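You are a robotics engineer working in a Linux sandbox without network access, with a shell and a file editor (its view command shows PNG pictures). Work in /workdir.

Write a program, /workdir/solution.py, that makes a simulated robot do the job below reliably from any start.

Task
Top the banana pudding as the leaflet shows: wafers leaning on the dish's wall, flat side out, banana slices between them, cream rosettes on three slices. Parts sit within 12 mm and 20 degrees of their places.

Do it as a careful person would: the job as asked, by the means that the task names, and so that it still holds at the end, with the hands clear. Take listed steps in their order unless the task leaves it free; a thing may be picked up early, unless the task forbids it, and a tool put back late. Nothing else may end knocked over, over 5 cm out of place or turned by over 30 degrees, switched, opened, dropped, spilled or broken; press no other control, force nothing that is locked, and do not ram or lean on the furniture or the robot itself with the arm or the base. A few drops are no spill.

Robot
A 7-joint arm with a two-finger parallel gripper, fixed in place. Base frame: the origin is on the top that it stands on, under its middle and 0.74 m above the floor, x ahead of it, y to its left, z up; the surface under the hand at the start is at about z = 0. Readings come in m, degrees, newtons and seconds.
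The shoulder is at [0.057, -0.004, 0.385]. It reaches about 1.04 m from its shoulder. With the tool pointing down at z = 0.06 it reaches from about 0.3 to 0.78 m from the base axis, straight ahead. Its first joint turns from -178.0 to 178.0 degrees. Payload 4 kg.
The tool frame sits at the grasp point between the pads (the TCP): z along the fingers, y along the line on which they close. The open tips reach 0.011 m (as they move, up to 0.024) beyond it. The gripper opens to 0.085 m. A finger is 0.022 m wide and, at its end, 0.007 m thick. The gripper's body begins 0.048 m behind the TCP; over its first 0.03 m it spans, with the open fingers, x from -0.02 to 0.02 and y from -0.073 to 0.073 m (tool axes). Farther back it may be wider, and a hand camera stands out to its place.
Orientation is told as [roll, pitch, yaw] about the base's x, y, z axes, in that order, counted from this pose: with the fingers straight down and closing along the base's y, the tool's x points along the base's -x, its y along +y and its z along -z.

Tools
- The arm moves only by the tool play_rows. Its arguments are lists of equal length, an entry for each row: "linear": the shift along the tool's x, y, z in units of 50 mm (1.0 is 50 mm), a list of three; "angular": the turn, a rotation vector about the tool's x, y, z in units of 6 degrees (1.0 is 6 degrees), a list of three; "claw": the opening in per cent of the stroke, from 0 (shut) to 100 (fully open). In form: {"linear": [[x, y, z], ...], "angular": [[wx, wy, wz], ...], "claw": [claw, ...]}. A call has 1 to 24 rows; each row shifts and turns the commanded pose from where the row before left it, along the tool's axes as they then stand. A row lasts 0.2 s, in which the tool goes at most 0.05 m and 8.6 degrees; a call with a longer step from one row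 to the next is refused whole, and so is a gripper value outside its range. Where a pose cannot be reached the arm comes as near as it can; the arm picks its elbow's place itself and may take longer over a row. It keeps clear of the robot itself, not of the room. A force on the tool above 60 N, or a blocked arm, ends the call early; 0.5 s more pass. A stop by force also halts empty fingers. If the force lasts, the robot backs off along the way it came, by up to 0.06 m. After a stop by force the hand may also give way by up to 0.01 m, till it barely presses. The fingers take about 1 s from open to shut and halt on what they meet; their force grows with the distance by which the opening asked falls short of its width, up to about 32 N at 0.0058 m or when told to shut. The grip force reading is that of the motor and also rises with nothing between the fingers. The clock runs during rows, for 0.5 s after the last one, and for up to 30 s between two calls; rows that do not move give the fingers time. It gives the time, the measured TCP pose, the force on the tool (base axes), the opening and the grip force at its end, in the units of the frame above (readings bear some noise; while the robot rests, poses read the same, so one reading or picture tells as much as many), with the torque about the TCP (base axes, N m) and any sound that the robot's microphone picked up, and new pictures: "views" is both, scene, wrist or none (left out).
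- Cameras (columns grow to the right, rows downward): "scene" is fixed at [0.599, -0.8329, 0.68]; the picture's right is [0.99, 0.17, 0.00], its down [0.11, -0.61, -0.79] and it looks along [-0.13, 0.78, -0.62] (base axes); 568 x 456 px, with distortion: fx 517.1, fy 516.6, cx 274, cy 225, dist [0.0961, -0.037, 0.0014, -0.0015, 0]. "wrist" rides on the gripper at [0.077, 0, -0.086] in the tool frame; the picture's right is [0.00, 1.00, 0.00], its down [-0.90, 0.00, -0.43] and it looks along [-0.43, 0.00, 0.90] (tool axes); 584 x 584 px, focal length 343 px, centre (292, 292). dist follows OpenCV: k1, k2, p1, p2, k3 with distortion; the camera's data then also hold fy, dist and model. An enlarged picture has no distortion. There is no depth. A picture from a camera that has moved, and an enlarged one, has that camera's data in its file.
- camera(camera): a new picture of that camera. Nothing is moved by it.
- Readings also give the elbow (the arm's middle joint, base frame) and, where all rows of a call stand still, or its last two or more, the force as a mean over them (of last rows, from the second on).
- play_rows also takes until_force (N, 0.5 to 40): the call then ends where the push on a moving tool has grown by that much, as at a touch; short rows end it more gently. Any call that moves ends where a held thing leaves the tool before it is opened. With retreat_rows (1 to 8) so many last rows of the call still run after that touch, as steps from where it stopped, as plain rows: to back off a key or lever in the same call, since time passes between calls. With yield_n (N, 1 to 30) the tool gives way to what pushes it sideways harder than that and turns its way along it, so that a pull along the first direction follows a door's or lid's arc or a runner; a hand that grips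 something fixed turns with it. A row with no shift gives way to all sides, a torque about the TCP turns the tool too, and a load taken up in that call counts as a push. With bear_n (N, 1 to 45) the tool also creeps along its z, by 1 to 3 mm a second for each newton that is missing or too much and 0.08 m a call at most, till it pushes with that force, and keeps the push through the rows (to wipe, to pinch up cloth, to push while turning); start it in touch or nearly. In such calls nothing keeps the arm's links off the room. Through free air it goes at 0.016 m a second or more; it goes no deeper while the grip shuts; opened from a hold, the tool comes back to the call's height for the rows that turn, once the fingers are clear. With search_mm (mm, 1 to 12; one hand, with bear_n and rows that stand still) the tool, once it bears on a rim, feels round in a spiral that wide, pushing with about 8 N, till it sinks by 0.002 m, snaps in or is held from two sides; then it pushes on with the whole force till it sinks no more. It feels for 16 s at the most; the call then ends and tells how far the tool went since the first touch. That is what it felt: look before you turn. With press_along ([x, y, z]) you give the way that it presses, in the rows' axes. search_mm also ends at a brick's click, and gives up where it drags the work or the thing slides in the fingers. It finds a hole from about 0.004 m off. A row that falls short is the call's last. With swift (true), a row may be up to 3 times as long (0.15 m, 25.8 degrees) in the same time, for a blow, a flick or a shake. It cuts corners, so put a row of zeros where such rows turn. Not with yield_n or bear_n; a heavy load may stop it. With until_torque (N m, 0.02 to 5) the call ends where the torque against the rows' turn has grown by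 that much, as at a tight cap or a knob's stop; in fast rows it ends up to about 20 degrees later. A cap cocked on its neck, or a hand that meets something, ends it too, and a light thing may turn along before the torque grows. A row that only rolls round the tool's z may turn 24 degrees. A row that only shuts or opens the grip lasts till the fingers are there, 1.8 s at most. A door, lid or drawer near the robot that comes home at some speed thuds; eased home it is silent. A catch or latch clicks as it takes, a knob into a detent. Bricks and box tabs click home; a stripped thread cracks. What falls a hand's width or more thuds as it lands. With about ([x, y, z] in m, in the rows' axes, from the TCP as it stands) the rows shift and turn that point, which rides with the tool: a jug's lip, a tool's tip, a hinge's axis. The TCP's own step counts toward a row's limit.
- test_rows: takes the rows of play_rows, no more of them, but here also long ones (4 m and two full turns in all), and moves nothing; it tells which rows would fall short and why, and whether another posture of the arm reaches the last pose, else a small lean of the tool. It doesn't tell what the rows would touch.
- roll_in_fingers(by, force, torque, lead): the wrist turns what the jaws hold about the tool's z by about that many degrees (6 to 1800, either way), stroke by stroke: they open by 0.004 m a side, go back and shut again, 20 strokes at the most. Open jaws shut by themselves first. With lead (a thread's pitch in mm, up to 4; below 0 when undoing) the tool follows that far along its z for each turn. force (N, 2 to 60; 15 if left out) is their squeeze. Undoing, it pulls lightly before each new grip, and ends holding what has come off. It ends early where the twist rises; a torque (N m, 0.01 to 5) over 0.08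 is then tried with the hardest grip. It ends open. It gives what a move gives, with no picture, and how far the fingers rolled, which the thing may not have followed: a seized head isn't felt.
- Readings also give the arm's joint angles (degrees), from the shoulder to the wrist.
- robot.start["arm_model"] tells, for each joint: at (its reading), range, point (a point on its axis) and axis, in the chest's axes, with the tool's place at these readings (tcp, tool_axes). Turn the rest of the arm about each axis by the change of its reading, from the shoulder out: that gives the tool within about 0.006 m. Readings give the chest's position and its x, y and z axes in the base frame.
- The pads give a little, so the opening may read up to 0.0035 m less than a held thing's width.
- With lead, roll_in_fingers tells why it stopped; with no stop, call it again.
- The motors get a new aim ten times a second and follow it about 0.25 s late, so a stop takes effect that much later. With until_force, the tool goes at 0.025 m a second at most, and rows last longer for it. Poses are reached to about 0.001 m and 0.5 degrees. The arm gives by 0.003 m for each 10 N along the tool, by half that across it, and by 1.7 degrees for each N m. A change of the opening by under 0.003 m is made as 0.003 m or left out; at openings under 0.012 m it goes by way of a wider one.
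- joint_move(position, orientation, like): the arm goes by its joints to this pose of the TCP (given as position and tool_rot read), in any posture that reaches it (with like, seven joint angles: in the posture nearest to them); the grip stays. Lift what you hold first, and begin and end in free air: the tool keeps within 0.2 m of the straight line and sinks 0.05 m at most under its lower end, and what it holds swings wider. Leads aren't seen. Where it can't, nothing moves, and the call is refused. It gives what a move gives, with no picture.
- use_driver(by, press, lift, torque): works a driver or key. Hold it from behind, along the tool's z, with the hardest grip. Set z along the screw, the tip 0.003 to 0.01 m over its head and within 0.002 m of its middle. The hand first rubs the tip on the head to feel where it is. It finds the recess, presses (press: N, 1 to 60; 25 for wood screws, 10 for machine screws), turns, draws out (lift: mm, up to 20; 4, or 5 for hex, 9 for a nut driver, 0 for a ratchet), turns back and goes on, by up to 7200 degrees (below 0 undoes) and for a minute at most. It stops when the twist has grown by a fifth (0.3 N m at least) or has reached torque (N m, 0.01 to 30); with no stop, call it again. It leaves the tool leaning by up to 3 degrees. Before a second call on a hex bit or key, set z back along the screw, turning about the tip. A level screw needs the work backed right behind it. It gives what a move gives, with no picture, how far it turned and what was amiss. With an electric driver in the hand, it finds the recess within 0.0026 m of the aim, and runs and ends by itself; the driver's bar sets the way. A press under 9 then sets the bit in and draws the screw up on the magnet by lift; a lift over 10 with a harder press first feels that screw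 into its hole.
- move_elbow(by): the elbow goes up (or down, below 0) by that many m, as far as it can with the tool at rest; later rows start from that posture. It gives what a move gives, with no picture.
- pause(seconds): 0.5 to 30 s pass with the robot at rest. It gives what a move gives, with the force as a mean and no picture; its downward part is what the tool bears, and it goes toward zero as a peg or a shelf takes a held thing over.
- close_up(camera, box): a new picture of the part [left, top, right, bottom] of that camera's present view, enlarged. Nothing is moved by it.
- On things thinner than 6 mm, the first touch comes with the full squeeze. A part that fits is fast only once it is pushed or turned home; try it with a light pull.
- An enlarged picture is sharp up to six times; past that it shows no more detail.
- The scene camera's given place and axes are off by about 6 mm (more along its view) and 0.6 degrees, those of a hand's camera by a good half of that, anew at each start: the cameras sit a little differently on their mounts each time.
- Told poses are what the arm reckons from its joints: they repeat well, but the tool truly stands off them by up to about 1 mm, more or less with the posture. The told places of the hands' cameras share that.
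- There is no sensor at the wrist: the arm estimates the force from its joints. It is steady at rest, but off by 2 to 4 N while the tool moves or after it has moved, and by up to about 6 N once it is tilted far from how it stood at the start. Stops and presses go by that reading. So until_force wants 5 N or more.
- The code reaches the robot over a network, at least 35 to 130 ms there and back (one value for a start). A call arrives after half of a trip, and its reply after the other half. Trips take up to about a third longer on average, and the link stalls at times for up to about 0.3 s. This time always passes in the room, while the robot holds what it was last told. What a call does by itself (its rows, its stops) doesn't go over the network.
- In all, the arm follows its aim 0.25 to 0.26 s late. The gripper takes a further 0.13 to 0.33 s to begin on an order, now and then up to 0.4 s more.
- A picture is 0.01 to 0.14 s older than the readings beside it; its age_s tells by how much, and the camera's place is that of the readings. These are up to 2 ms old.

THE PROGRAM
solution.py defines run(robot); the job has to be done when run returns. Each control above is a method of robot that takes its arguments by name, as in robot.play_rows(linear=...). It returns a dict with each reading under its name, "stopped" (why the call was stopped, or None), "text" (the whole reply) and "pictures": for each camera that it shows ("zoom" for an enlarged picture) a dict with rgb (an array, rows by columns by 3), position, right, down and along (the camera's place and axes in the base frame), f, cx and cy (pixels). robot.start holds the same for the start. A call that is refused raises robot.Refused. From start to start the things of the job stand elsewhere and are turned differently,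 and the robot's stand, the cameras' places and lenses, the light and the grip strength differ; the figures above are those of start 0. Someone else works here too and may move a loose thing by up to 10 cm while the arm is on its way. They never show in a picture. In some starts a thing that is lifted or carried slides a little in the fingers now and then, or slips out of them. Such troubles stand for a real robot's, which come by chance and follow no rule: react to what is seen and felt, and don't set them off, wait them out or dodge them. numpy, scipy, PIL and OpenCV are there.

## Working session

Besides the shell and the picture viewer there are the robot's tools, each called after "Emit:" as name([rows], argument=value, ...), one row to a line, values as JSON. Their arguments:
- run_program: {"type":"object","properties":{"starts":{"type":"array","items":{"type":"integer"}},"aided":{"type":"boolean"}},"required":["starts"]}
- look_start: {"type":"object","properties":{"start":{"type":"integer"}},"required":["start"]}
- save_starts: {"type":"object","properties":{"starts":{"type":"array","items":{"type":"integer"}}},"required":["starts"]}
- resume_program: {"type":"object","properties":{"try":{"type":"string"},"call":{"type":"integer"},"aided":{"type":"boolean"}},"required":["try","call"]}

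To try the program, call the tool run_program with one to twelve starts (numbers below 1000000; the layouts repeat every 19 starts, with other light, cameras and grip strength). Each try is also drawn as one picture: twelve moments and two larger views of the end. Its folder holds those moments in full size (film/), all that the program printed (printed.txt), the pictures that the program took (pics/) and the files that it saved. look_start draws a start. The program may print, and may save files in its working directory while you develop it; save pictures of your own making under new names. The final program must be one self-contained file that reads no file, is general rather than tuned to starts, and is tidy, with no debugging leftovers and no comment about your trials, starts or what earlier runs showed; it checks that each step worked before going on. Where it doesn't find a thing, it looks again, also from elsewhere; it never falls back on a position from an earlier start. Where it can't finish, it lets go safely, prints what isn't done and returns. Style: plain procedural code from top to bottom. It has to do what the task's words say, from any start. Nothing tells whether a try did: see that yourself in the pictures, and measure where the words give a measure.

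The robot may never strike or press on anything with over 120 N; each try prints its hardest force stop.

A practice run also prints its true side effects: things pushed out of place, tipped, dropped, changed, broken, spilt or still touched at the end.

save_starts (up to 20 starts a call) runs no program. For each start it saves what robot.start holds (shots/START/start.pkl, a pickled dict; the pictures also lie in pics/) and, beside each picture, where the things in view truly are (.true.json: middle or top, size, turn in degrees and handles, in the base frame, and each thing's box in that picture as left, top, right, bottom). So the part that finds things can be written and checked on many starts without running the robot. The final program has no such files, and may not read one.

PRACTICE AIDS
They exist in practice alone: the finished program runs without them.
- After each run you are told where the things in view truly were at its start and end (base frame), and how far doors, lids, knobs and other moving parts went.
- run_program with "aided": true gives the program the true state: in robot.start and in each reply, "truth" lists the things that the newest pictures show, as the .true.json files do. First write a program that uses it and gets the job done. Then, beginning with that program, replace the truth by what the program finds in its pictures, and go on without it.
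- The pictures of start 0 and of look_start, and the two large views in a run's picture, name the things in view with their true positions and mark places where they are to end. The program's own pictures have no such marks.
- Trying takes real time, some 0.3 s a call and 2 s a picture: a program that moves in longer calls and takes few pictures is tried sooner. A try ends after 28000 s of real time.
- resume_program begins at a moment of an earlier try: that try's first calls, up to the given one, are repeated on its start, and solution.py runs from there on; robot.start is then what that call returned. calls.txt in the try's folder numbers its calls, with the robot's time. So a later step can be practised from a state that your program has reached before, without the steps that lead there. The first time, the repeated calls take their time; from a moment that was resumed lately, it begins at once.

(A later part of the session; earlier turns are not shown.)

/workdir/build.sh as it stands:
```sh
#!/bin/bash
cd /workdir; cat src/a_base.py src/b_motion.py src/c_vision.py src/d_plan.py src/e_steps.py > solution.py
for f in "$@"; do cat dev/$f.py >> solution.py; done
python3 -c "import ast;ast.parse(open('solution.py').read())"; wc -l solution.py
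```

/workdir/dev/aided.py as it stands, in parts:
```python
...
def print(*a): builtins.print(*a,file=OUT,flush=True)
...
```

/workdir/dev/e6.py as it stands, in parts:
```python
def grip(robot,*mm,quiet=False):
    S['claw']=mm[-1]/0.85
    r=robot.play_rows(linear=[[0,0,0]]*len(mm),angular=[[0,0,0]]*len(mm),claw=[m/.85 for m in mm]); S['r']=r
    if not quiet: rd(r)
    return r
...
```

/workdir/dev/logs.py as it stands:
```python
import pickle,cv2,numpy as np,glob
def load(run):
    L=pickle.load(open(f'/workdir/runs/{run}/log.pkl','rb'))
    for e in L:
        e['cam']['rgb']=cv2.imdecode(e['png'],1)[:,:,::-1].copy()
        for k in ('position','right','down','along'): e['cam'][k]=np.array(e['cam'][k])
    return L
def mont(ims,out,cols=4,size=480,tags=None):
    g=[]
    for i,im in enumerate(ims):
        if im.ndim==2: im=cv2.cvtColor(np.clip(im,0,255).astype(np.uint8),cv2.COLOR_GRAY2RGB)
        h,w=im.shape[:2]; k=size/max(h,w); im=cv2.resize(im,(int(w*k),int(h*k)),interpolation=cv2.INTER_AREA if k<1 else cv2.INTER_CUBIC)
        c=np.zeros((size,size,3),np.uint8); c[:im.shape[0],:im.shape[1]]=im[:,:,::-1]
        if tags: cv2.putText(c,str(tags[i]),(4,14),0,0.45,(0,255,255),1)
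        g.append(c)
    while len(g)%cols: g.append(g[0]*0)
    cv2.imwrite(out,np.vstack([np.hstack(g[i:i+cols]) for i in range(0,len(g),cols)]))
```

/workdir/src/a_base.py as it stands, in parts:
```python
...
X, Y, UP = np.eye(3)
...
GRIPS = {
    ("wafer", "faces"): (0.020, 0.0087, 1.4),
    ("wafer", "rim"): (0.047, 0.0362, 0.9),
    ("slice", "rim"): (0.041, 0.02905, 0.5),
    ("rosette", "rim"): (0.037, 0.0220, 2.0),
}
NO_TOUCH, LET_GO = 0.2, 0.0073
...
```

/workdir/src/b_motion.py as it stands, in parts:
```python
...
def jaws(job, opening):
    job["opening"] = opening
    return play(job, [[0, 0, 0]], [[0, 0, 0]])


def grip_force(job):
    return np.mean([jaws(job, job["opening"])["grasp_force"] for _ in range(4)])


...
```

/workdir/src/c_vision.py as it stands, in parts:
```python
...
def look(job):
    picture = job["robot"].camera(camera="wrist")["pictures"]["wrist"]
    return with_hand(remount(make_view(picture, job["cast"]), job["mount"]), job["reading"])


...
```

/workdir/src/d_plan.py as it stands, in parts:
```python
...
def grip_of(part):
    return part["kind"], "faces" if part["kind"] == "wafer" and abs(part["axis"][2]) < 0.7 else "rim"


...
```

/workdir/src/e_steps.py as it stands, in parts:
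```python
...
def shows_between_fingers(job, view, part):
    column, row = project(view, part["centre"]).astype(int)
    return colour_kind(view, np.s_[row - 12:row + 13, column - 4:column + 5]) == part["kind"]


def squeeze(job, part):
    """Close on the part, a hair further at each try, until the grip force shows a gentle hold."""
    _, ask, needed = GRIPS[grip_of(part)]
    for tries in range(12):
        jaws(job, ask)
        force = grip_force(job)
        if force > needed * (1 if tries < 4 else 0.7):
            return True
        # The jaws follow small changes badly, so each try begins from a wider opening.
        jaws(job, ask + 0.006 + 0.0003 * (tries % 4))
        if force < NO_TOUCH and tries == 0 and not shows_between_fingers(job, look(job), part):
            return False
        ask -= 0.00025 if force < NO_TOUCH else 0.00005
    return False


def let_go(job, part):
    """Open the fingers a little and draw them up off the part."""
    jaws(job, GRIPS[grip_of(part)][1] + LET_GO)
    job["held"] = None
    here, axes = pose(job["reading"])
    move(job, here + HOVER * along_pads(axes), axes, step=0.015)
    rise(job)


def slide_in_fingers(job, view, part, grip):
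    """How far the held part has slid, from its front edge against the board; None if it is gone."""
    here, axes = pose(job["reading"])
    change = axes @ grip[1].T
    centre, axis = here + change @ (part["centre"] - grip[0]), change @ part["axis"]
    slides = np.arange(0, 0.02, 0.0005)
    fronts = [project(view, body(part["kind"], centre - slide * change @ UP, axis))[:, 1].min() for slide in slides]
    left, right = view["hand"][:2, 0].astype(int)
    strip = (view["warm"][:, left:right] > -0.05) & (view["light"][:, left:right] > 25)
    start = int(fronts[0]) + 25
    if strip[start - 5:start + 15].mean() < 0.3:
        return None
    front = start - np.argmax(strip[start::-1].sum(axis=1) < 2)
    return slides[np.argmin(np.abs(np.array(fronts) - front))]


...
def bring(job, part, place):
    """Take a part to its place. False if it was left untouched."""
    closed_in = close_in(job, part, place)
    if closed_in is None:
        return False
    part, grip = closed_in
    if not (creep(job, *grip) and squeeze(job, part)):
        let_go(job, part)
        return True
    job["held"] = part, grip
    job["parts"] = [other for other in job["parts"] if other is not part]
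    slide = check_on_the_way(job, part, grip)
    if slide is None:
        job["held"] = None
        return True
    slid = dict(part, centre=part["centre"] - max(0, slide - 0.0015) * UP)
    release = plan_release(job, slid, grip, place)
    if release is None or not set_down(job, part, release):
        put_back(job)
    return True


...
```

Emit:
run_program(starts=[0], aided=true)

```text
start 0: the program ran to its end; ended at 530 s after 445 calls; force stops 0; side effects: none; picture: runs/016_start0/film.png
truly, at the start (base frame, m): large wafer middle [0.336, 0.194, 0.034], turned -45.0 degrees; thick banana slice middle [0.59, -0.272, 0.022], turned -45.0 degrees; large wafer middle [0.389, 0.141, 0.034], turned -45.0 degrees; thick banana slice middle [0.64, -0.322, 0.022], turned 10.0 degrees; large wafer middle [0.442, 0.088, 0.034], turned -45.0 degrees; thick banana slice middle [0.689, -0.371, 0.022], turned 65.0 degrees; large wafer middle [0.265, 0.124, 0.034], turned -45.0 degrees; thick banana slice middle [0.643, -0.219, 0.022], turned 120.0 degrees; large wafer middle [0.318, 0.071, 0.034], turned -45.0 degrees; thick banana slice middle [0.693, -0.269, 0.022], turned 175.0 degrees; large wafer middle [0.371, 0.018, 0.034], turned -45.0 degrees; thick banana slice middle [0.767, -0.32, 0.022], turned 56.0 degrees; frozen cream rosette middle [0.711, -0.152, 0.028], turned -45.0 degrees; frozen cream rosette middle [0.76, -0.202, 0.028], turned -45.0 degrees; frozen cream rosette middle [0.81, -0.251, 0.028], turned -45.0 degrees; pudding dish middle [0.534, -0.074, 0.041], turned -45.0 degrees
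truly, at the end (base frame, m): large wafer middle [0.545, 0.006, 0.065], turned -45.0 degrees; thick banana slice middle [0.52, -0.089, 0.052], turned 0.0 degrees; large wafer middle [0.578, -0.028, 0.065], turned -44.0 degrees; thick banana slice middle [0.585, -0.094, 0.052], turned -36.0 degrees; large wafer middle [0.614, -0.064, 0.065], turned -45.0 degrees; thick banana slice middle [0.553, -0.125, 0.052], turned 14.0 degrees; large wafer middle [0.453, -0.085, 0.065], turned -55.0 degrees; thick banana slice middle [0.514, -0.024, 0.052], turned 74.0 degrees; large wafer middle [0.488, -0.12, 0.065], turned -49.0 degrees; thick banana slice middle [0.483, -0.055, 0.052], turned -140.0 degrees; large wafer middle [0.523, -0.155, 0.065], turned -45.0 degrees; thick banana slice middle [0.55, -0.059, 0.052], turned 17.0 degrees; frozen cream rosette middle [0.515, -0.024, 0.069], turned -45.0 degrees; frozen cream rosette middle [0.521, -0.088, 0.069], turned -45.0 degrees; frozen cream rosette middle [0.586, -0.093, 0.069], turned -45.0 degrees; pudding dish middle [0.534, -0.074, 0.041], turned -45.0 degrees
The pudding is topped.
```

```bash
cd /workdir; cut -c1-190 runs/016_start0/out.txt | head -120
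```

```text
   8.2 find_dish: [534.8 -73.5 -44.9]
  21.5 calibrate: [533.5 -73.9 -45. ] mount [-0.4 -0.7 -1.3 -6.1  5.2  3.3] cast [9.  3.7]
  23.5 inspect_dish: 0 filled; []; missing []
  30.7 see_again: wafer[-180.8   48.9   34.6] ax[  -0. -100.    0.] m0.34 -> wafer[-179.4   50.2   34.6] ax[   0. -100.    0.] m0.24 true-seen [ 0.3 -0.3 -0.6] tilt 90
  31.8 close_in: ('wafer', 0.05, 1) [-179.4   50.6   65.1] h0 t0 l0
  38.5 grip_force: 8.70 -> 9.1/2.05
  41.4 slide_in_fingers: 0.0
  49.8 set_down: True [50.  79.6 93.6] h0 t0 l27
  53.2 inspect_dish: 1 filled; wafer[49.1 64.  63.9] ax[ -0. -86.  50.] m0.24; missing []
  60.0 see_again: wafer[-255.2   48.7   34.6] ax[   1. -100.    0.] m0.37 -> wafer[-254.2   49.7   34.6] ax[   0. -100.    0.] m0.25 true-seen [ 0.1  0.2 -0.6] tilt 90
  61.1 close_in: ('wafer', 0.0, 1) [-254.2   50.1   65.1] h0 t0 l0
  67.8 grip_force: 8.70 -> 9.1/2.95
  71.0 slide_in_fingers: 2.5
  79.0 set_down: True [ 0.1 80.1 94.5] h0 t0 l27
  82.5 inspect_dish: 2 filled; wafer[-1.8 64.6 63.9] ax[ -3. -87.  50.] m0.28; missing []
  89.4 see_again: wafer[-329.2   49.1   34.6] ax[  -2. -100.    0.] m0.37 -> wafer[-329.3   49.8   34.6] ax[   0. -100.    0.] m0.27 true-seen [ 0.2  0.1 -0.6] tilt 90
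  90.5 close_in: ('wafer', -0.05, 1) [-329.3   50.2   65.1] h0 t0 l0
  97.0 grip_force: 8.70 -> 9.1/3.12
 100.7 slide_in_fingers: 1.0
 108.7 set_down: True [-50.   79.7  93.6] h0 t0 l27
 112.1 inspect_dish: 3 filled; wafer[-49.6  64.2  64. ] ax[ -4. -88.  48.] m0.27; missing []
 119.2 see_again: wafer[-180.5  -49.    34.6] ax[  1. 100.   0.] m0.51 -> wafer[-179.1  -49.    34.6] ax[  1. 100.   0.] m0.25 true-seen [-0.8 -0.9 -0.6] tilt 90
 120.3 close_in: ('wafer', 0.05, -1) [-179.1  -49.4   65.1] h-1 t0 l-0
 126.9 grip_force: 8.70 -> 8.9/0.82
 132.1 grip_force: 8.65 -> 8.9/2.58
 134.8 slide_in_fingers: 1.5
 142.8 set_down: True [ 50.  -79.2  93.6] h0 t0 l-27
 146.5 inspect_dish: 4 filled; wafer[ 49.7 -64.   63.9] ax[ 1. 87. 50.] m0.27; missing []
 153.7 see_again: wafer[-255.3  -48.7   34.6] ax[  1. 100.   0.] m0.41 -> wafer[-254.2  -49.1   34.6] ax[  2. 100.   0.] m0.37 true-seen [-0.6 -0.7 -0.6] tilt 90
 154.8 close_in: ('wafer', 0.0, -1) [-248.9  -49.6   64.6] h-1 t-10 l-0
 161.5 grip_force: 8.70 -> 9.1/2.67
 164.8 slide_in_fingers: 0.5
 172.9 set_down: True [ -0.  -79.2  93.6] h0 t0 l-27
 176.4 inspect_dish: 5 filled; wafer[ -0.7 -64.4  63.9] ax[ 0. 87. 50.] m0.34; missing []
 183.5 see_again: wafer[-329.5  -49.    34.6] ax[  0. 100.   0.] m0.47 -> wafer[-329.5  -49.    34.6] ax[  0. 100.   0.] m0.34 true-seen [-0.3 -0.8 -0.6] tilt 90
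 184.6 close_in: ('wafer', -0.05, -1) [-319.   -49.4   63.3] h-0 t-20 l-0
 191.3 grip_force: 8.70 -> 9.1/1.00
 196.2 grip_force: 8.65 -> 9.1/2.28
 199.8 slide_in_fingers: 1.0
 207.9 set_down: True [-50.3 -79.4  93.6] h0 t0 l-27
 211.4 inspect_dish: 6 filled; wafer[-50.1 -64.4  63.9] ax[ 0. 87. 49.] m0.38; missing []
 222.7 see_again: slice[179.3 -25.2  21.5] ax[  0.   0. 100.] m0.26 -> slice[179.7 -24.8  21.5] ax[  0.   0. 100.] m0.33 true-seen [ 0.4 -0.5  0.5] tilt 0
 224.2 close_in: ('slice', -0.05, 1) [179.7 -24.8  41.3] h0 t0 l0
 230.8 grip_force: 29.05 -> 29.5/0.55
 235.0 slide_in_fingers: 2.0
 243.7 set_down: True [-49.6  21.7  74.3] h-45 t0 l0
 247.2 inspect_dish: 7 filled; slice[-48.9  21.1  51.5] ax[  0.   0. 100.] m0.00; missing []
 254.1 see_again: slice[249.8 -25.2  21.5] ax[  0.   0. 100.] m0.35 -> slice[249.7 -24.5  21.5] ax[  0.   0. 100.] m0.32 true-seen [ 1.1 -0.8  0.5] tilt 0
 255.4 close_in: ('slice', -0.05, -1) [249.7 -24.5  41.3] h0 t0 l0
 261.9 grip_force: 29.05 -> 29.3/0.52
 267.8 slide_in_fingers: 1.0
 276.4 set_down: True [-50.1 -21.7  73.8] h45 t0 l0
 280.3 inspect_dish: 8 filled; slice[-49.7 -22.2  51.5] ax[  0.   0. 100.] m0.00; missing []
 287.2 see_again: slice[338.8  -9.3  21.5] ax[  0.   0. 100.] m0.18 -> slice[338.7  -9.1  21.5] ax[  0.   0. 100.] m0.19 true-seen [0.4 0.  0.5] tilt 0
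 288.4 close_in: ('slice', 0.0, 1) [335.4  -9.1  43.6] h0 t20 l0
 295.1 grip_force: 29.05 -> 29.3/0.77
 300.2 slide_in_fingers: 4.0
 308.9 set_down: True [-2.6 24.3 78.6] h-40 t20 l0
 312.6 inspect_dish: 9 filled; slice[ 1.1 21.9 51.5] ax[  0.   0. 100.] m0.00; missing []
 319.4 see_again: slice[ 179.4 -100.7   21.5] ax[  0.   0. 100.] m0.53 -> slice[179.4 -99.5  21.5] ax[  0.   0. 100.] m0.32 true-seen [ 0.6 -0.8  0.5] tilt 0
 320.8 close_in: ('slice', 0.0, -1) [179.4 -99.5  41.3] h0 t0 l0
 327.5 grip_force: 29.05 -> 29.3/0.25
 332.6 grip_force: 29.00 -> 29.3/0.08
 337.7 grip_force: 28.75 -> 29.3/0.10
 343.1 grip_force: 28.50 -> 28.3/0.83
 347.4 slide_in_fingers: 1.5
 356.0 set_down: True [  0.  -21.9  73.8] h45 t0 l0
 359.5 inspect_dish: 10 filled; slice[  0.6 -20.   51.5] ax[  0.   0. 100.] m0.00; missing []
 366.2 see_again: slice[ 249.8 -100.8   21.5] ax[  0.   0. 100.] m0.44 -> slice[249.4 -99.7  21.5] ax[  0.   0. 100.] m0.27 true-seen [ 1.3 -0.6  0.5] tilt 0
 367.5 close_in: ('slice', 0.05, 1) [249.4 -99.7  41.3] h0 t0 l0
 374.2 grip_force: 29.05 -> 29.5/0.10
 375.1 shows_between_fingers: True
 379.2 grip_force: 28.80 -> 28.8/1.07
 383.9 slide_in_fingers: 1.5
 392.6 set_down: True [49.7 22.2 73.8] h-45 t0 l0
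 396.1 inspect_dish: 11 filled; slice[50.3 22.3 51.5] ax[  0.   0. 100.] m0.00; missing []
 402.9 see_again: slice[ 320.1 -100.5   21.5] ax[  0.   0. 100.] m0.48 -> slice[319.6 -99.6  21.5] ax[  0.   0. 100.] m0.30 true-seen [ 0.4 -0.7  0.5] tilt 0
 404.1 close_in: ('slice', 0.05, -1) [315.4 -99.6  42.8] h0 t10 l0
 414.1 grip_force: 29.05 -> 29.5/0.43
 419.1 grip_force: 29.00 -> 28.8/0.82
 424.4 slide_in_fingers: 2.0
 433.5 set_down: True [ 47.4 -18.7  75.8] h-50 t10 l0
 437.1 inspect_dish: 12 filled; slice[ 49.8 -21.9  51.5] ax[  0.   0. 100.] m0.00; missing []
 443.7 see_again: rosette[179.5  69.4  28. ] ax[  0.   0. 100.] m0.55 -> rosette[179.4  70.5  28. ] ax[  0.   0. 100.] m0.48 true-seen [ 1.4 -0.3  0. ] tilt 0
 445.2 close_in: ('rosette', -0.05, 1) [179.4  70.5  41.3] h-0 t0 l0
 451.9 grip_force: 22.00 -> 24.7/8.23
 456.2 slide_in_fingers: 2.5
 463.9 set_down: True [-48.7  21.3  85.8] h0 t0 l0
 467.0 inspect_dish: 13 filled; rosette[-47.1  21.1  69. ] ax[  0.   0. 100.] m1.17; missing []
 473.4 see_again: rosette[249.2  69.6  28. ] ax[  0.   0. 100.] m0.54 -> rosette[250.2  69.9  28. ] ax[  0.   0. 100.] m0.57 true-seen [ 0.6 -0.4  0. ] tilt 0
 474.7 close_in: ('rosette', 0.0, -1) [246.   69.9  42.8] h0 t10 l0
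 482.4 grip_force: 22.00 -> 24.7/9.12
 487.1 slide_in_fingers: 3.0
 494.9 set_down: True [ -3.4 -20.1  87.8] h0 t10 l0
 497.7 inspect_dish: 14 filled; rosette[  1.2 -19.8  69. ] ax[  0.   0. 100.] m0.99; missing []
 504.3 see_again: rosette[319.   69.4  28. ] ax[  0.   0. 100.] m0.52 -> rosette[319.7  69.9  28. ] ax[  0.   0. 100.] m0.38 true-seen [1.1 0.2 0. ] tilt 0
 506.5 close_in: ('rosette', 0.05, 1) [316.3  69.9  43.6] h0 t20 l0
 513.2 grip_force: 22.00 -> 24.7/11.18
 518.3 slide_in_fingers: 7.5
 526.6 set_down: True [47.  21.8 93.1] h0 t20 l0
 529.7 inspect_dish: 15 filled; rosette[51.1 22.9 69. ] ax[  0.   0. 100.] m0.45; missing []
```

```bash
cd /workdir; cat runs/016_start0/printed.txt | cut -c1-200; ls runs/016_start0/ runs/016_start0/film; du -sh runs; df -h . | tail -1; python3 - <<'E'
s=open('src/e_steps.py').read()
old=s[s.index('def squeeze('):s.index('def let_go(')]
new='''def squeeze(job, part):
    """Close on the part, a hair further at each try, until the grip force shows a gentle hold."""
    _, ask, needed = GRIPS[grip_of(part)]
    touched = False
    for tries in range(14):
        jaws(job, ask)
        force = grip_force(job)
        if force > needed * (1 if tries < 5 else 0.7):
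            return True
        # The jaws follow small changes badly, so each try begins from a wider opening.
        jaws(job, ask + 0.006 + 0.0003 * (tries % 4))
        touched = touched or force > NO_TOUCH
        if not touched and tries == 1 and not shows_between_fingers(job, look(job), part):
            return False
        ask -= 0.00005 if touched or tries < 3 else 0.00015
    return False


'''
s=s.replace(old,new)
s=s.replace("centre - slide * change @ UP, axis","centre + slide * axes[:, 2], axis")
s=s.replace('slid = dict(part, centre=part["centre"] - max(0, slide - 0.0015) * UP)','slid = dict(part, centre=part["centre"] + max(0, slide - 0.002) * grip[1][:, 2])')
open('src/e_steps.py','w').write(s)
E
./build.sh trace
cat > dev/rep.py <<'E'
import sys,glob,re,numpy as np
for d in sorted(glob.glob('/workdir/runs/%s_*'%sys.argv[1]),key=lambda d:int(d.split('start')[1])):
    try: L=open(d+'/out.txt').read().split('\n')
    except: continue
    sl=[l.split(': ')[1] for l in L if 'slide_in' in l]; G=[l for l in L if 'grip_force' in l]
    cal=[l for l in L if 'calibrate' in l]
    print(d.split('/')[-1],cal and cal[0][cal[0].index('mount'):],'grips',len(G),'slides',' '.join(sl))
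    for i,l in enumerate(L):
        odd=any(k in l for k in('STOP','FAILED','NONE','None','False','follow_dish','shows_','Traceback','Error','HARNESS','put_back','fallen','right_')) or ('missing' in l and 'missing []' not in l) or ('find_dish' in l and i>0)
        m=re.search(r'grip_force: ([\d.]+) -> ([\d.]+)/([\d.]+)',l)
        if m and ((float(m[3])>6 and abs(float(m[1])-22)>1.5) or 28<float(m[1])<28.8): odd=True
        if odd: print('   ',l[:int(sys.argv[2]) if len(sys.argv)>2 else 170])
E
```

```text
The pudding is topped.
runs/016_start0/:
calls.txt
film
film.png
log.pkl
out.txt
pics
printed.txt
solution.py

runs/016_start0/film:
00_0s.png
01_20s.png
02_56s.png
03_78s.png
04_102s.png
05_130s.png
06_179s.png
07_223s.png
08_278s.png
09_345s.png
10_473s.png
11_530s.png
1.4G	runs
/dev/vda        252G  2.8G   79G   4% /
976 solution.py
```

Emit:
run_program(starts=[41,45,47,48,50,53], aided=true)

```text
start 41: the program ran to its end; ended at 550 s after 433 calls; force stops 0; side effects: none; picture: runs/017_start41/film.png
truly, at the start (base frame, m): large wafer middle [0.336, 0.194, 0.034], turned -45.0 degrees; thick banana slice middle [0.59, -0.272, 0.022], turned -45.0 degrees; large wafer middle [0.389, 0.141, 0.034], turned -45.0 degrees; thick banana slice middle [0.657, -0.322, 0.022], turned -123.0 degrees; large wafer middle [0.442, 0.088, 0.034], turned -45.0 degrees; thick banana slice middle [0.689, -0.371, 0.022], turned 65.0 degrees; large wafer middle [0.265, 0.124, 0.034], turned -45.0 degrees; thick banana slice middle [0.662, -0.225, 0.022], turned -138.0 degrees; large wafer middle [0.318, 0.071, 0.034], turned -45.0 degrees; thick banana slice middle [0.693, -0.269, 0.022], turned 175.0 degrees; large wafer middle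 [0.371, 0.018, 0.034], turned -45.0 degrees; thick banana slice middle [0.757, -0.308, 0.022], turned -28.0 degrees; frozen cream rosette middle [0.711, -0.152, 0.028], turned -45.0 degrees; frozen cream rosette middle [0.76, -0.202, 0.028], turned -45.0 degrees; frozen cream rosette middle [0.81, -0.251, 0.028], turned -45.0 degrees; pudding leaflet middle [0.726, 0.118, 0.133], turned -45.0 degrees
truly, at the end (base frame, m): large wafer middle [0.544, 0.007, 0.065], turned -45.0 degrees; thick banana slice middle [0.518, -0.089, 0.052], turned 0.0 degrees; large wafer middle [0.579, -0.029, 0.064], turned -45.0 degrees; thick banana slice middle [0.585, -0.093, 0.052], turned -167.0 degrees; large wafer middle [0.615, -0.064, 0.065], turned -45.0 degrees; thick banana slice middle [0.554, -0.125, 0.052], turned 115.0 degrees; large wafer middle [0.453, -0.085, 0.065], turned -55.0 degrees; thick banana slice middle [0.514, -0.024, 0.052], turned -94.0 degrees; large wafer middle [0.488, -0.12, 0.065], turned -49.0 degrees; thick banana slice middle [0.484, -0.055, 0.052], turned -140.0 degrees; large wafer middle [0.523, -0.154, 0.065], turned -45.0 degrees; thick banana slice middle [0.549, -0.059, 0.052], turned -71.0 degrees; frozen cream rosette middle [0.515, -0.024, 0.069], turned -46.0 degrees; frozen cream rosette middle [0.521, -0.091, 0.069], turned -50.0 degrees; frozen cream rosette middle [0.587, -0.098, 0.069], turned -50.0 degrees; pudding dish middle [0.534, -0.074, 0.041], turned -45.0 degrees
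The pudding is topped.

start 45: the program ran to its end; ended at 591 s after 498 calls; force stops 0; side effects: none; picture: runs/017_start45/film.png
truly, at the start (base frame, m): large wafer middle [0.15, 0.325, 0.034], turned 0.0 degrees; thick banana slice middle [0.66, 0.175, 0.022], turned 0.0 degrees; large wafer middle [0.225, 0.325, 0.034], turned 0.0 degrees; thick banana slice middle [0.73, 0.175, 0.022], turned 55.0 degrees; large wafer middle [0.3, 0.325, 0.034], turned 0.0 degrees; thick banana slice middle [0.8, 0.175, 0.022], turned 110.0 degrees; large wafer middle [0.15, 0.225, 0.034], turned 0.0 degrees; thick banana slice middle [0.66, 0.25, 0.022], turned 165.0 degrees; large wafer middle [0.225, 0.225, 0.034], turned 0.0 degrees; thick banana slice middle [0.73, 0.25, 0.022], turned -140.0 degrees; large wafer middle [0.3, 0.225, 0.034], turned 0.0 degrees; thick banana slice middle [0.8, 0.25, 0.022], turned -85.0 degrees; frozen cream rosette middle [0.66, 0.345, 0.028], turned 0.0 degrees; frozen cream rosette middle [0.717, 0.344, 0.028], turned 63.0 degrees; frozen cream rosette middle [0.814, 0.348, 0.028], turned 101.0 degrees; pudding dish middle [0.48, 0.275, 0.041], turned 0.0 degrees
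truly, at the end (base frame, m): large wafer middle [0.43, 0.339, 0.065], turned 0.0 degrees; thick banana slice middle [0.481, 0.254, 0.052], turned 45.0 degrees; large wafer middle [0.479, 0.339, 0.065], turned 0.0 degrees; thick banana slice middle [0.531, 0.296, 0.052], turned 9.0 degrees; large wafer middle [0.529, 0.339, 0.065], turned 0.0 degrees; thick banana slice middle [0.531, 0.254, 0.052], turned 164.0 degrees; large wafer middle [0.43, 0.21, 0.065], turned -11.0 degrees; thick banana slice middle [0.43, 0.297, 0.052], turned -150.0 degrees; large wafer middle [0.48, 0.21, 0.065], turned 0.0 degrees; thick banana slice middle [0.431, 0.253, 0.052], turned 170.0 degrees; large wafer middle [0.529, 0.21, 0.065], turned 0.0 degrees; thick banana slice middle [0.48, 0.297, 0.052], turned -130.0 degrees; frozen cream rosette middle [0.431, 0.296, 0.069], turned 0.0 degrees; frozen cream rosette middle [0.482, 0.252, 0.069], turned 73.0 degrees; frozen cream rosette middle [0.532, 0.297, 0.069], turned 114.0 degrees; pudding dish middle [0.48, 0.275, 0.041], turned 0.0 degrees
The pudding is topped.

start 47: the program ran to its end; ended at 587 s after 487 calls; force stops 0; side effects: none; picture: runs/017_start47/film.png
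truly, at the start (base frame, m): large wafer middle [0.05, 0.375, 0.034], turned 0.0 degrees; thick banana slice middle [0.56, 0.225, 0.022], turned 0.0 degrees; large wafer middle [0.125, 0.375, 0.034], turned 0.0 degrees; thick banana slice middle [0.63, 0.225, 0.022], turned 55.0 degrees; large wafer middle [0.2, 0.375, 0.034], turned 0.0 degrees; thick banana slice middle [0.7, 0.225, 0.022], turned 110.0 degrees; large wafer middle [0.05, 0.275, 0.034], turned 0.0 degrees; thick banana slice middle [0.548, 0.302, 0.022], turned 33.0 degrees; large wafer middle [0.125, 0.275, 0.034], turned 0.0 degrees; thick banana slice middle [0.63, 0.3, 0.022], turned -140.0 degrees; large wafer middle [0.2, 0.275, 0.034], turned 0.0 degrees; thick banana slice middle [0.7, 0.3, 0.022], turned -85.0 degrees; frozen cream rosette middle [0.546, 0.396, 0.028], turned -3.0 degrees; frozen cream rosette middle [0.63, 0.395, 0.028], turned 0.0 degrees; frozen cream rosette middle [0.7, 0.395, 0.028], turned 0.0 degrees; pudding leaflet middle [0.38, 0.597, 0.133], turned 0.0 degrees
truly, at the end (base frame, m): large wafer middle [0.33, 0.389, 0.065], turned 0.0 degrees; thick banana slice middle [0.381, 0.303, 0.052], turned -45.0 degrees; large wafer middle [0.381, 0.389, 0.065], turned 0.0 degrees; thick banana slice middle [0.43, 0.345, 0.052], turned 9.0 degrees; large wafer middle [0.429, 0.389, 0.065], turned 0.0 degrees; thick banana slice middle [0.431, 0.302, 0.052], turned 59.0 degrees; large wafer middle [0.33, 0.26, 0.065], turned 5.0 degrees; thick banana slice middle [0.331, 0.347, 0.052], turned -12.0 degrees; large wafer middle [0.381, 0.26, 0.065], turned 0.0 degrees; thick banana slice middle [0.33, 0.303, 0.052], turned -95.0 degrees; large wafer middle [0.429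, 0.26, 0.065], turned 0.0 degrees; thick banana slice middle [0.381, 0.349, 0.052], turned -40.0 degrees; frozen cream rosette middle [0.333, 0.348, 0.069], turned -4.0 degrees; frozen cream rosette middle [0.383, 0.303, 0.069], turned 0.0 degrees; frozen cream rosette middle [0.431, 0.345, 0.069], turned 1.0 degrees; pudding dish middle [0.38, 0.325, 0.041], turned 0.0 degrees
The pudding is topped.

start 48: the program ran to its end; ended at 658 s after 531 calls; force stops 0; side effects: none; picture: runs/017_start48/film.png
truly, at the start (base frame, m): large wafer middle [0.15, 0.325, 0.034], turned 0.0 degrees; thick banana slice middle [0.66, 0.175, 0.022], turned 0.0 degrees; large wafer middle [0.225, 0.325, 0.034], turned 0.0 degrees; thick banana slice middle [0.73, 0.175, 0.022], turned 55.0 degrees; large wafer middle [0.3, 0.325, 0.034], turned 0.0 degrees; thick banana slice middle [0.814, 0.172, 0.022], turned -33.0 degrees; large wafer middle [0.15, 0.225, 0.034], turned 0.0 degrees; thick banana slice middle [0.66, 0.25, 0.022], turned 165.0 degrees; large wafer middle [0.225, 0.225, 0.034], turned 0.0 degrees; thick banana slice middle [0.73, 0.25, 0.022], turned -140.0 degrees; large wafer middle [0.3, 0.225, 0.034], turned 0.0 degrees; thick banana slice middle [0.82, 0.26, 0.022], turned 126.0 degrees; frozen cream rosette middle [0.66, 0.345, 0.028], turned 0.0 degrees; frozen cream rosette middle [0.73, 0.345, 0.028], turned 0.0 degrees; frozen cream rosette middle [0.8, 0.345, 0.028], turned 0.0 degrees; pudding dish middle [0.48, 0.275, 0.041], turned 0.0 degrees
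truly, at the end (base frame, m): large wafer middle [0.431, 0.34, 0.065], turned 0.0 degrees; thick banana slice middle [0.48, 0.253, 0.052], turned 45.0 degrees; large wafer middle [0.48, 0.34, 0.065], turned 0.0 degrees; thick banana slice middle [0.531, 0.296, 0.052], turned 9.0 degrees; large wafer middle [0.529, 0.34, 0.065], turned 0.0 degrees; thick banana slice middle [0.53, 0.252, 0.052], turned -82.0 degrees; large wafer middle [0.429, 0.21, 0.065], turned -10.0 degrees; thick banana slice middle [0.433, 0.298, 0.052], turned -150.0 degrees; large wafer middle [0.481, 0.21, 0.065], turned -3.0 degrees; thick banana slice middle [0.43, 0.253, 0.052], turned -95.0 degrees; large wafer middle [0.528, 0.21, 0.065], turned 0.0 degrees; thick banana slice middle [0.48, 0.297, 0.052], turned 155.0 degrees; frozen cream rosette middle [0.433, 0.297, 0.069], turned 1.0 degrees; frozen cream rosette middle [0.481, 0.252, 0.069], turned -25.0 degrees; frozen cream rosette middle [0.53, 0.294, 0.069], turned 10.0 degrees; pudding dish middle [0.48, 0.275, 0.041], turned 0.0 degrees
The pudding is topped.

start 50: the program ran to its end; ended at 575 s after 481 calls; force stops 0; side effects: none; picture: runs/017_start50/film.png
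truly, at the start (base frame, m): large wafer middle [0.336, 0.194, 0.034], turned -45.0 degrees; thick banana slice middle [0.59, -0.272, 0.022], turned -45.0 degrees; large wafer middle [0.389, 0.141, 0.034], turned -45.0 degrees; thick banana slice middle [0.64, -0.322, 0.022], turned 10.0 degrees; large wafer middle [0.442, 0.088, 0.034], turned -45.0 degrees; thick banana slice middle [0.672, -0.369, 0.022], turned -24.0 degrees; large wafer middle [0.265, 0.124, 0.034], turned -45.0 degrees; thick banana slice middle [0.643, -0.219, 0.022], turned 120.0 degrees; large wafer middle [0.318, 0.071, 0.034], turned -45.0 degrees; thick banana slice middle [0.706, -0.273, 0.022], turned 138.0 degrees; large wafer middle [0.371, 0.018, 0.034], turned -45.0 degrees; thick banana slice middle [0.728, -0.314, 0.022], turned -41.0 degrees; frozen cream rosette middle [0.711, -0.152, 0.028], turned -45.0 degrees; frozen cream rosette middle [0.786, -0.199, 0.028], turned -57.0 degrees; frozen cream rosette middle [0.81, -0.251, 0.028], turned -45.0 degrees; pudding dish middle [0.534, -0.074, 0.041], turned -45.0 degrees
truly, at the end (base frame, m): large wafer middle [0.544, 0.007, 0.065], turned -45.0 degrees; thick banana slice middle [0.52, -0.089, 0.052], turned 0.0 degrees; large wafer middle [0.579, -0.028, 0.065], turned -45.0 degrees; thick banana slice middle [0.585, -0.095, 0.052], turned -36.0 degrees; large wafer middle [0.615, -0.064, 0.065], turned -45.0 degrees; thick banana slice middle [0.554, -0.125, 0.052], turned -73.0 degrees; large wafer middle [0.451, -0.083, 0.065], turned -56.0 degrees; thick banana slice middle [0.514, -0.023, 0.052], turned 75.0 degrees; large wafer middle [0.488, -0.12, 0.065], turned -50.0 degrees; thick banana slice middle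 [0.485, -0.055, 0.052], turned -178.0 degrees; large wafer middle [0.523, -0.155, 0.065], turned -45.0 degrees; thick banana slice middle [0.551, -0.06, 0.052], turned 2.0 degrees; frozen cream rosette middle [0.516, -0.023, 0.069], turned -45.0 degrees; frozen cream rosette middle [0.586, -0.095, 0.069], turned -77.0 degrees; frozen cream rosette middle [0.521, -0.09, 0.069], turned -42.0 degrees; pudding dish middle [0.534, -0.074, 0.041], turned -45.0 degrees
The pudding is topped.

start 53: the program ran to its end; ended at 50 s after 31 calls; force stops 0; side effects: none; picture: runs/017_start53/film.png
truly, at the start (base frame, m): large wafer middle [0.336, 0.194, 0.034], turned -45.0 degrees; thick banana slice middle [0.609, -0.272, 0.022], turned 50.0 degrees; large wafer middle [0.389, 0.141, 0.034], turned -45.0 degrees; thick banana slice middle [0.64, -0.322, 0.022], turned 10.0 degrees; large wafer middle [0.442, 0.088, 0.034], turned -45.0 degrees; thick banana slice middle [0.689, -0.371, 0.022], turned 65.0 degrees; large wafer middle [0.265, 0.124, 0.034], turned -45.0 degrees; thick banana slice middle [0.643, -0.219, 0.022], turned 120.0 degrees; large wafer middle [0.318, 0.071, 0.034], turned -45.0 degrees; thick banana slice middle [0.698, -0.257, 0.022], turned 147.0 degrees; large wafer middle [0.371, 0.018, 0.034], turned -45.0 degrees; thick banana slice middle [0.742, -0.318, 0.022], turned -130.0 degrees; frozen cream rosette middle [0.734, -0.148, 0.028], turned -168.0 degrees; frozen cream rosette middle [0.76, -0.202, 0.028], turned -45.0 degrees; frozen cream rosette middle [0.824, -0.24, 0.028], turned -103.0 degrees; pudding dish middle [0.534, -0.074, 0.041], turned -45.0 degrees
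truly, at the end (base frame, m): large wafer middle [0.336, 0.194, 0.034], turned -45.0 degrees; thick banana slice middle [0.609, -0.272, 0.022], turned 50.0 degrees; large wafer middle [0.389, 0.141, 0.034], turned -45.0 degrees; thick banana slice middle [0.64, -0.322, 0.022], turned 10.0 degrees; large wafer middle [0.442, 0.088, 0.034], turned -45.0 degrees; thick banana slice middle [0.689, -0.371, 0.022], turned 65.0 degrees; large wafer middle [0.265, 0.124, 0.034], turned -45.0 degrees; thick banana slice middle [0.643, -0.219, 0.022], turned 120.0 degrees; large wafer middle [0.318, 0.071, 0.034], turned -45.0 degrees; thick banana slice middle [0.698, -0.257, 0.022], turned 147.0 degrees; large wafer middle [0.371, 0.018, 0.034], turned -45.0 degrees; thick banana slice middle [0.742, -0.318, 0.022], turned -130.0 degrees; frozen cream rosette middle [0.734, -0.148, 0.028], turned -168.0 degrees; frozen cream rosette middle [0.76, -0.202, 0.028], turned -45.0 degrees; frozen cream rosette middle [0.824, -0.24, 0.028], turned -103.0 degrees
Stopped: the dish is not to be seen
Not done: the wafer at +50 mm in the far row.
Not done: the wafer at +0 mm in the far row.
Not done: the wafer at -50 mm in the far row.
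Not done: the wafer at +50 mm in the near row.
Not done: the wafer at +0 mm in the near row.
Not done: the wafer at -50 mm in the near row.
Not done: the slice at -50 mm in the far row.
Not done: the slice at -50 mm in the near row.
Not done: the slice at +0 mm in the far row.
Not done: the slice at +0 mm in the near row.
Not done: the slice at +50 mm in the far row.
Not done: the slice at +50 mm in the near row.
Not done: the rosette at -50 mm in the far row.
Not done: the rosette at +0 mm in the near row.
Not done: the rosette at +50 mm in the far row.
```

```bash
cd /workdir; python3 dev/rep.py 017
```

```text
017_start41 mount [ 2.  -0.7 -1.2 -4.8 -1.4 -0.1] cast [-1.9  0.4] grips 20 slides 1.5 1.5 2.0 0.0 1.5 2.0 0.5 4.0 2.5 0.5 0.5 3.0 1.5 3.0 4.0
     389.8 shows_between_fingers: True
017_start45 mount [-3.3 -0.4  0.  -2.7  2.  -3.7] cast [-0.9 -2.2] grips 29 slides 1.0 1.0 1.5 0.5 0.0 3.0 1.5 2.5 1.5 3.0 2.5 3.0 2.5 2.5 2.0
     388.0 shows_between_fingers: True
017_start47 mount [-0.7  3.   1.6  1.4  5.3 -3.9] cast [6.7 0.2] grips 25 slides 1.5 2.5 0.5 1.5 0.5 3.0 1.5 2.0 3.5 2.0 1.5 0.0 4.0 4.0 3.0
     368.2 shows_between_fingers: True
     383.0 grip_force: 28.75 -> 28.8/0.80
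     535.1 see_again: rosette[320.1  69.8  28. ] ax[  0.   0. 100.] m0.47 -> None true-seen [-18.5 -58.7   0. ] tilt 0
     535.1 close_in: ('rosette', 0.05, 1) None
     551.7 move: FAILED to [-403.7 -159.9  160.4] h0 t40 l0 at [-270.9  -68.   183.3] h0 t28 l-0 [93.0, 29.4, -22.9, 137.2, 57.3, 45.0, -166.3]
017_start48 mount [ 2.8 -1.1  9.   6.2  2.2 -1.9] cast [-0.5 -2.1] grips 30 slides 1.5 2.0 3.5 None 0.0 None 0.5 2.0 3.5 0.0 0.5 2.0 2.0 1.0 3.0 2.0 1.5
     150.0 slide_in_fingers: None
     163.6 inspect_dish: 3 filled; None; missing [('wafer', 0.05, -1)]
     213.8 slide_in_fingers: None
     227.7 inspect_dish: 4 filled; None; missing [('wafer', 0.0, -1)]
     276.8 grip_force: 8.70 -> 8.0/15.55
     457.2 grip_force: 28.75 -> 29.3/0.08
     462.6 grip_force: 28.70 -> 29.3/0.05
     468.2 grip_force: 28.65 -> 28.5/0.90
017_start50 mount [ 2.9  0.6  2.7 -3.7  5.4  0.9] cast [ 0.3 -0.8] grips 27 slides 3.5 0.5 1.0 0.0 1.5 0.0 2.5 3.0 3.5 4.5 1.5 2.0 2.5 0.5 2.0
     370.9 shows_between_fingers: True
     385.7 grip_force: 28.75 -> 29.1/0.03
     390.9 grip_force: 28.60 -> 28.4/0.78
017_start53 [] grips 0 slides 
```

```bash
cd /workdir; cut -c1-200 runs/017_start48/out.txt | sed -n '1,3p;20,62p'; python3 - <<'E'
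import sys; sys.path.insert(0,'dev')
from logs import *
L=load('017_start53'); M=load('017_start48')
print([e['tag'] for e in L])
E_=L[:4]+M[2:6]
mont([e['cam']['rgb'] for e in E_],'tmp/m1.png',4,400,[e['tag'] for e in E_])
E
```

```text
  11.3 find_dish: [482.4 279.8  -0.2]
  25.2 calibrate: [479.9 274.6   0. ] mount [ 2.8 -1.1  9.   6.2  2.2 -1.9] cast [-0.5 -2.1]
  27.4 inspect_dish: 0 filled; []; missing []
 117.5 slide_in_fingers: 3.5
 126.4 set_down: True [-49.9  80.2  94.9] h0 t0 l27
 129.8 inspect_dish: 3 filled; wafer[-49.2  64.9  63.9] ax[ -3. -86.  50.] m0.25; missing []
 137.8 see_again: wafer[-181.   -48.9   34.6] ax[  0. 100.   0.] m0.44 -> wafer[-179.3  -49.5   34.6] ax[  2. 100.   0.] m0.33 true-seen [-0.7 -0.  -0.6] tilt 90
 139.1 close_in: ('wafer', 0.05, -1) [-179.3  -49.9   65.1] h-1 t0 l-0
 146.0 grip_force: 8.70 -> 9.2/2.50
 150.0 slide_in_fingers: None
 153.3 grip_force: 8.70 -> 8.5/0.08
 163.6 inspect_dish: 3 filled; None; missing [('wafer', 0.05, -1)]
 171.0 see_again: wafer[-182.   -48.8   34.6] ax[  0. 100.   0.] m0.30 -> wafer[-181.2  -49.4   34.6] ax[  2. 100.   0.] m0.30 true-seen [-0.8 -0.1 -0.6] tilt 90
 172.2 close_in: ('wafer', 0.05, -1) [-181.2  -49.8   65.1] h-1 t0 l-0
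 179.2 grip_force: 8.70 -> 9.2/1.97
 182.0 slide_in_fingers: 0.0
 190.6 set_down: True [ 49.8 -79.4  93.6] h0 t0 l-27
 194.1 inspect_dish: 4 filled; wafer[ 48.3 -64.3  63.9] ax[ 2. 86. 51.] m0.37; missing []
 201.4 see_again: wafer[-255.   -48.3   34.6] ax[  1. 100.   0.] m0.46 -> wafer[-254.3  -49.5   34.6] ax[  1. 100.   0.] m0.27 true-seen [-0.7  0.1 -0.6] tilt 90
 202.6 close_in: ('wafer', 0.0, -1) [-249.   -50.    64.6] h-1 t-10 l-0
 209.4 grip_force: 8.70 -> 9.2/1.45
 213.8 slide_in_fingers: None
 217.1 grip_force: 8.70 -> 8.8/0.03
 227.7 inspect_dish: 4 filled; None; missing [('wafer', 0.0, -1)]
 234.8 see_again: wafer[-255.2  -47.9   34.6] ax[  3. 100.   0.] m0.49 -> wafer[-255.   -48.7   34.6] ax[  4. 100.   0.] m0.31 true-seen [ 0.1  0.2 -0.6] tilt 90
 237.0 close_in: ('wafer', 0.0, -1) [-249.8  -49.3   64.6] h-2 t-10 l-0
 244.0 grip_force: 8.70 -> 9.2/3.75
 247.3 slide_in_fingers: 0.5
 257.4 set_down: True [ -0.4 -79.4  93.6] h0 t0 l-27
 261.0 inspect_dish: 5 filled; wafer[  0.2 -64.4  63.8] ax[ 2. 85. 53.] m0.35; missing []
 268.4 see_again: wafer[-329.6  -48.9   34.6] ax[  1. 100.   0.] m0.33 -> wafer[-330.1  -49.3   34.6] ax[  2. 100.   0.] m0.29 true-seen [ 0.2 -0.1  0.4] tilt 90
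 269.6 close_in: ('wafer', -0.05, -1) [-319.7  -49.9   63.3] h-1 t-20 l-0
 276.8 grip_force: 8.70 -> 8.0/15.55
 280.5 slide_in_fingers: 2.0
 289.0 set_down: True [-49.9 -79.5  93.6] h0 t0 l-27
 292.4 inspect_dish: 6 filled; wafer[-51.6 -64.6  64.1] ax[ 1. 88. 47.] m0.28; missing []
 299.2 see_again: slice[179.8 -25.2  21.5] ax[  0.   0. 100.] m0.33 -> slice[179.6 -25.1  21.5] ax[  0.   0. 100.] m0.27 true-seen [0.4 0.5 0.5] tilt 0
 301.8 close_in: ('slice', -0.05, 1) [179.6 -25.1  41.3] h0 t0 l0
 308.6 grip_force: 29.05 -> 29.5/0.42
 314.2 grip_force: 29.00 -> 28.8/0.77
 319.7 slide_in_fingers: 3.5
 329.1 set_down: True [-50.   22.2  75.3] h45 t0 l0
 332.7 inspect_dish: 7 filled; slice[-46.8  22.4  51.5] ax[  0.   0. 100.] m0.00; missing []
 339.6 see_again: slice[249.9 -24.6  21.5] ax[  0.   0. 100.] m0.40 -> slice[249.8 -24.9  21.5] ax[  0.   0. 100.] m0.25 true-seen [0.2 0.2 0.5] tilt 0
 342.0 close_in: ('slice', -0.05, -1) [245.6 -24.9  42.8] h0 t10 l0
 348.8 grip_force: 29.05 -> 29.5/0.65
['7 find_dish<g', '9 look_at_dish<find_dish', '13 search_for_dish<find_dish', '17 find_dish<g', '19 look_at_dish<find_dish', '24 search_for_dish<find_dish', '29 search_for_dish<find_dish', '33 find_dish<g', '35 look_at_dish<find_dish', '42 search_for_dish<find_dish', '50 search_for_dish<find_dish']
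```

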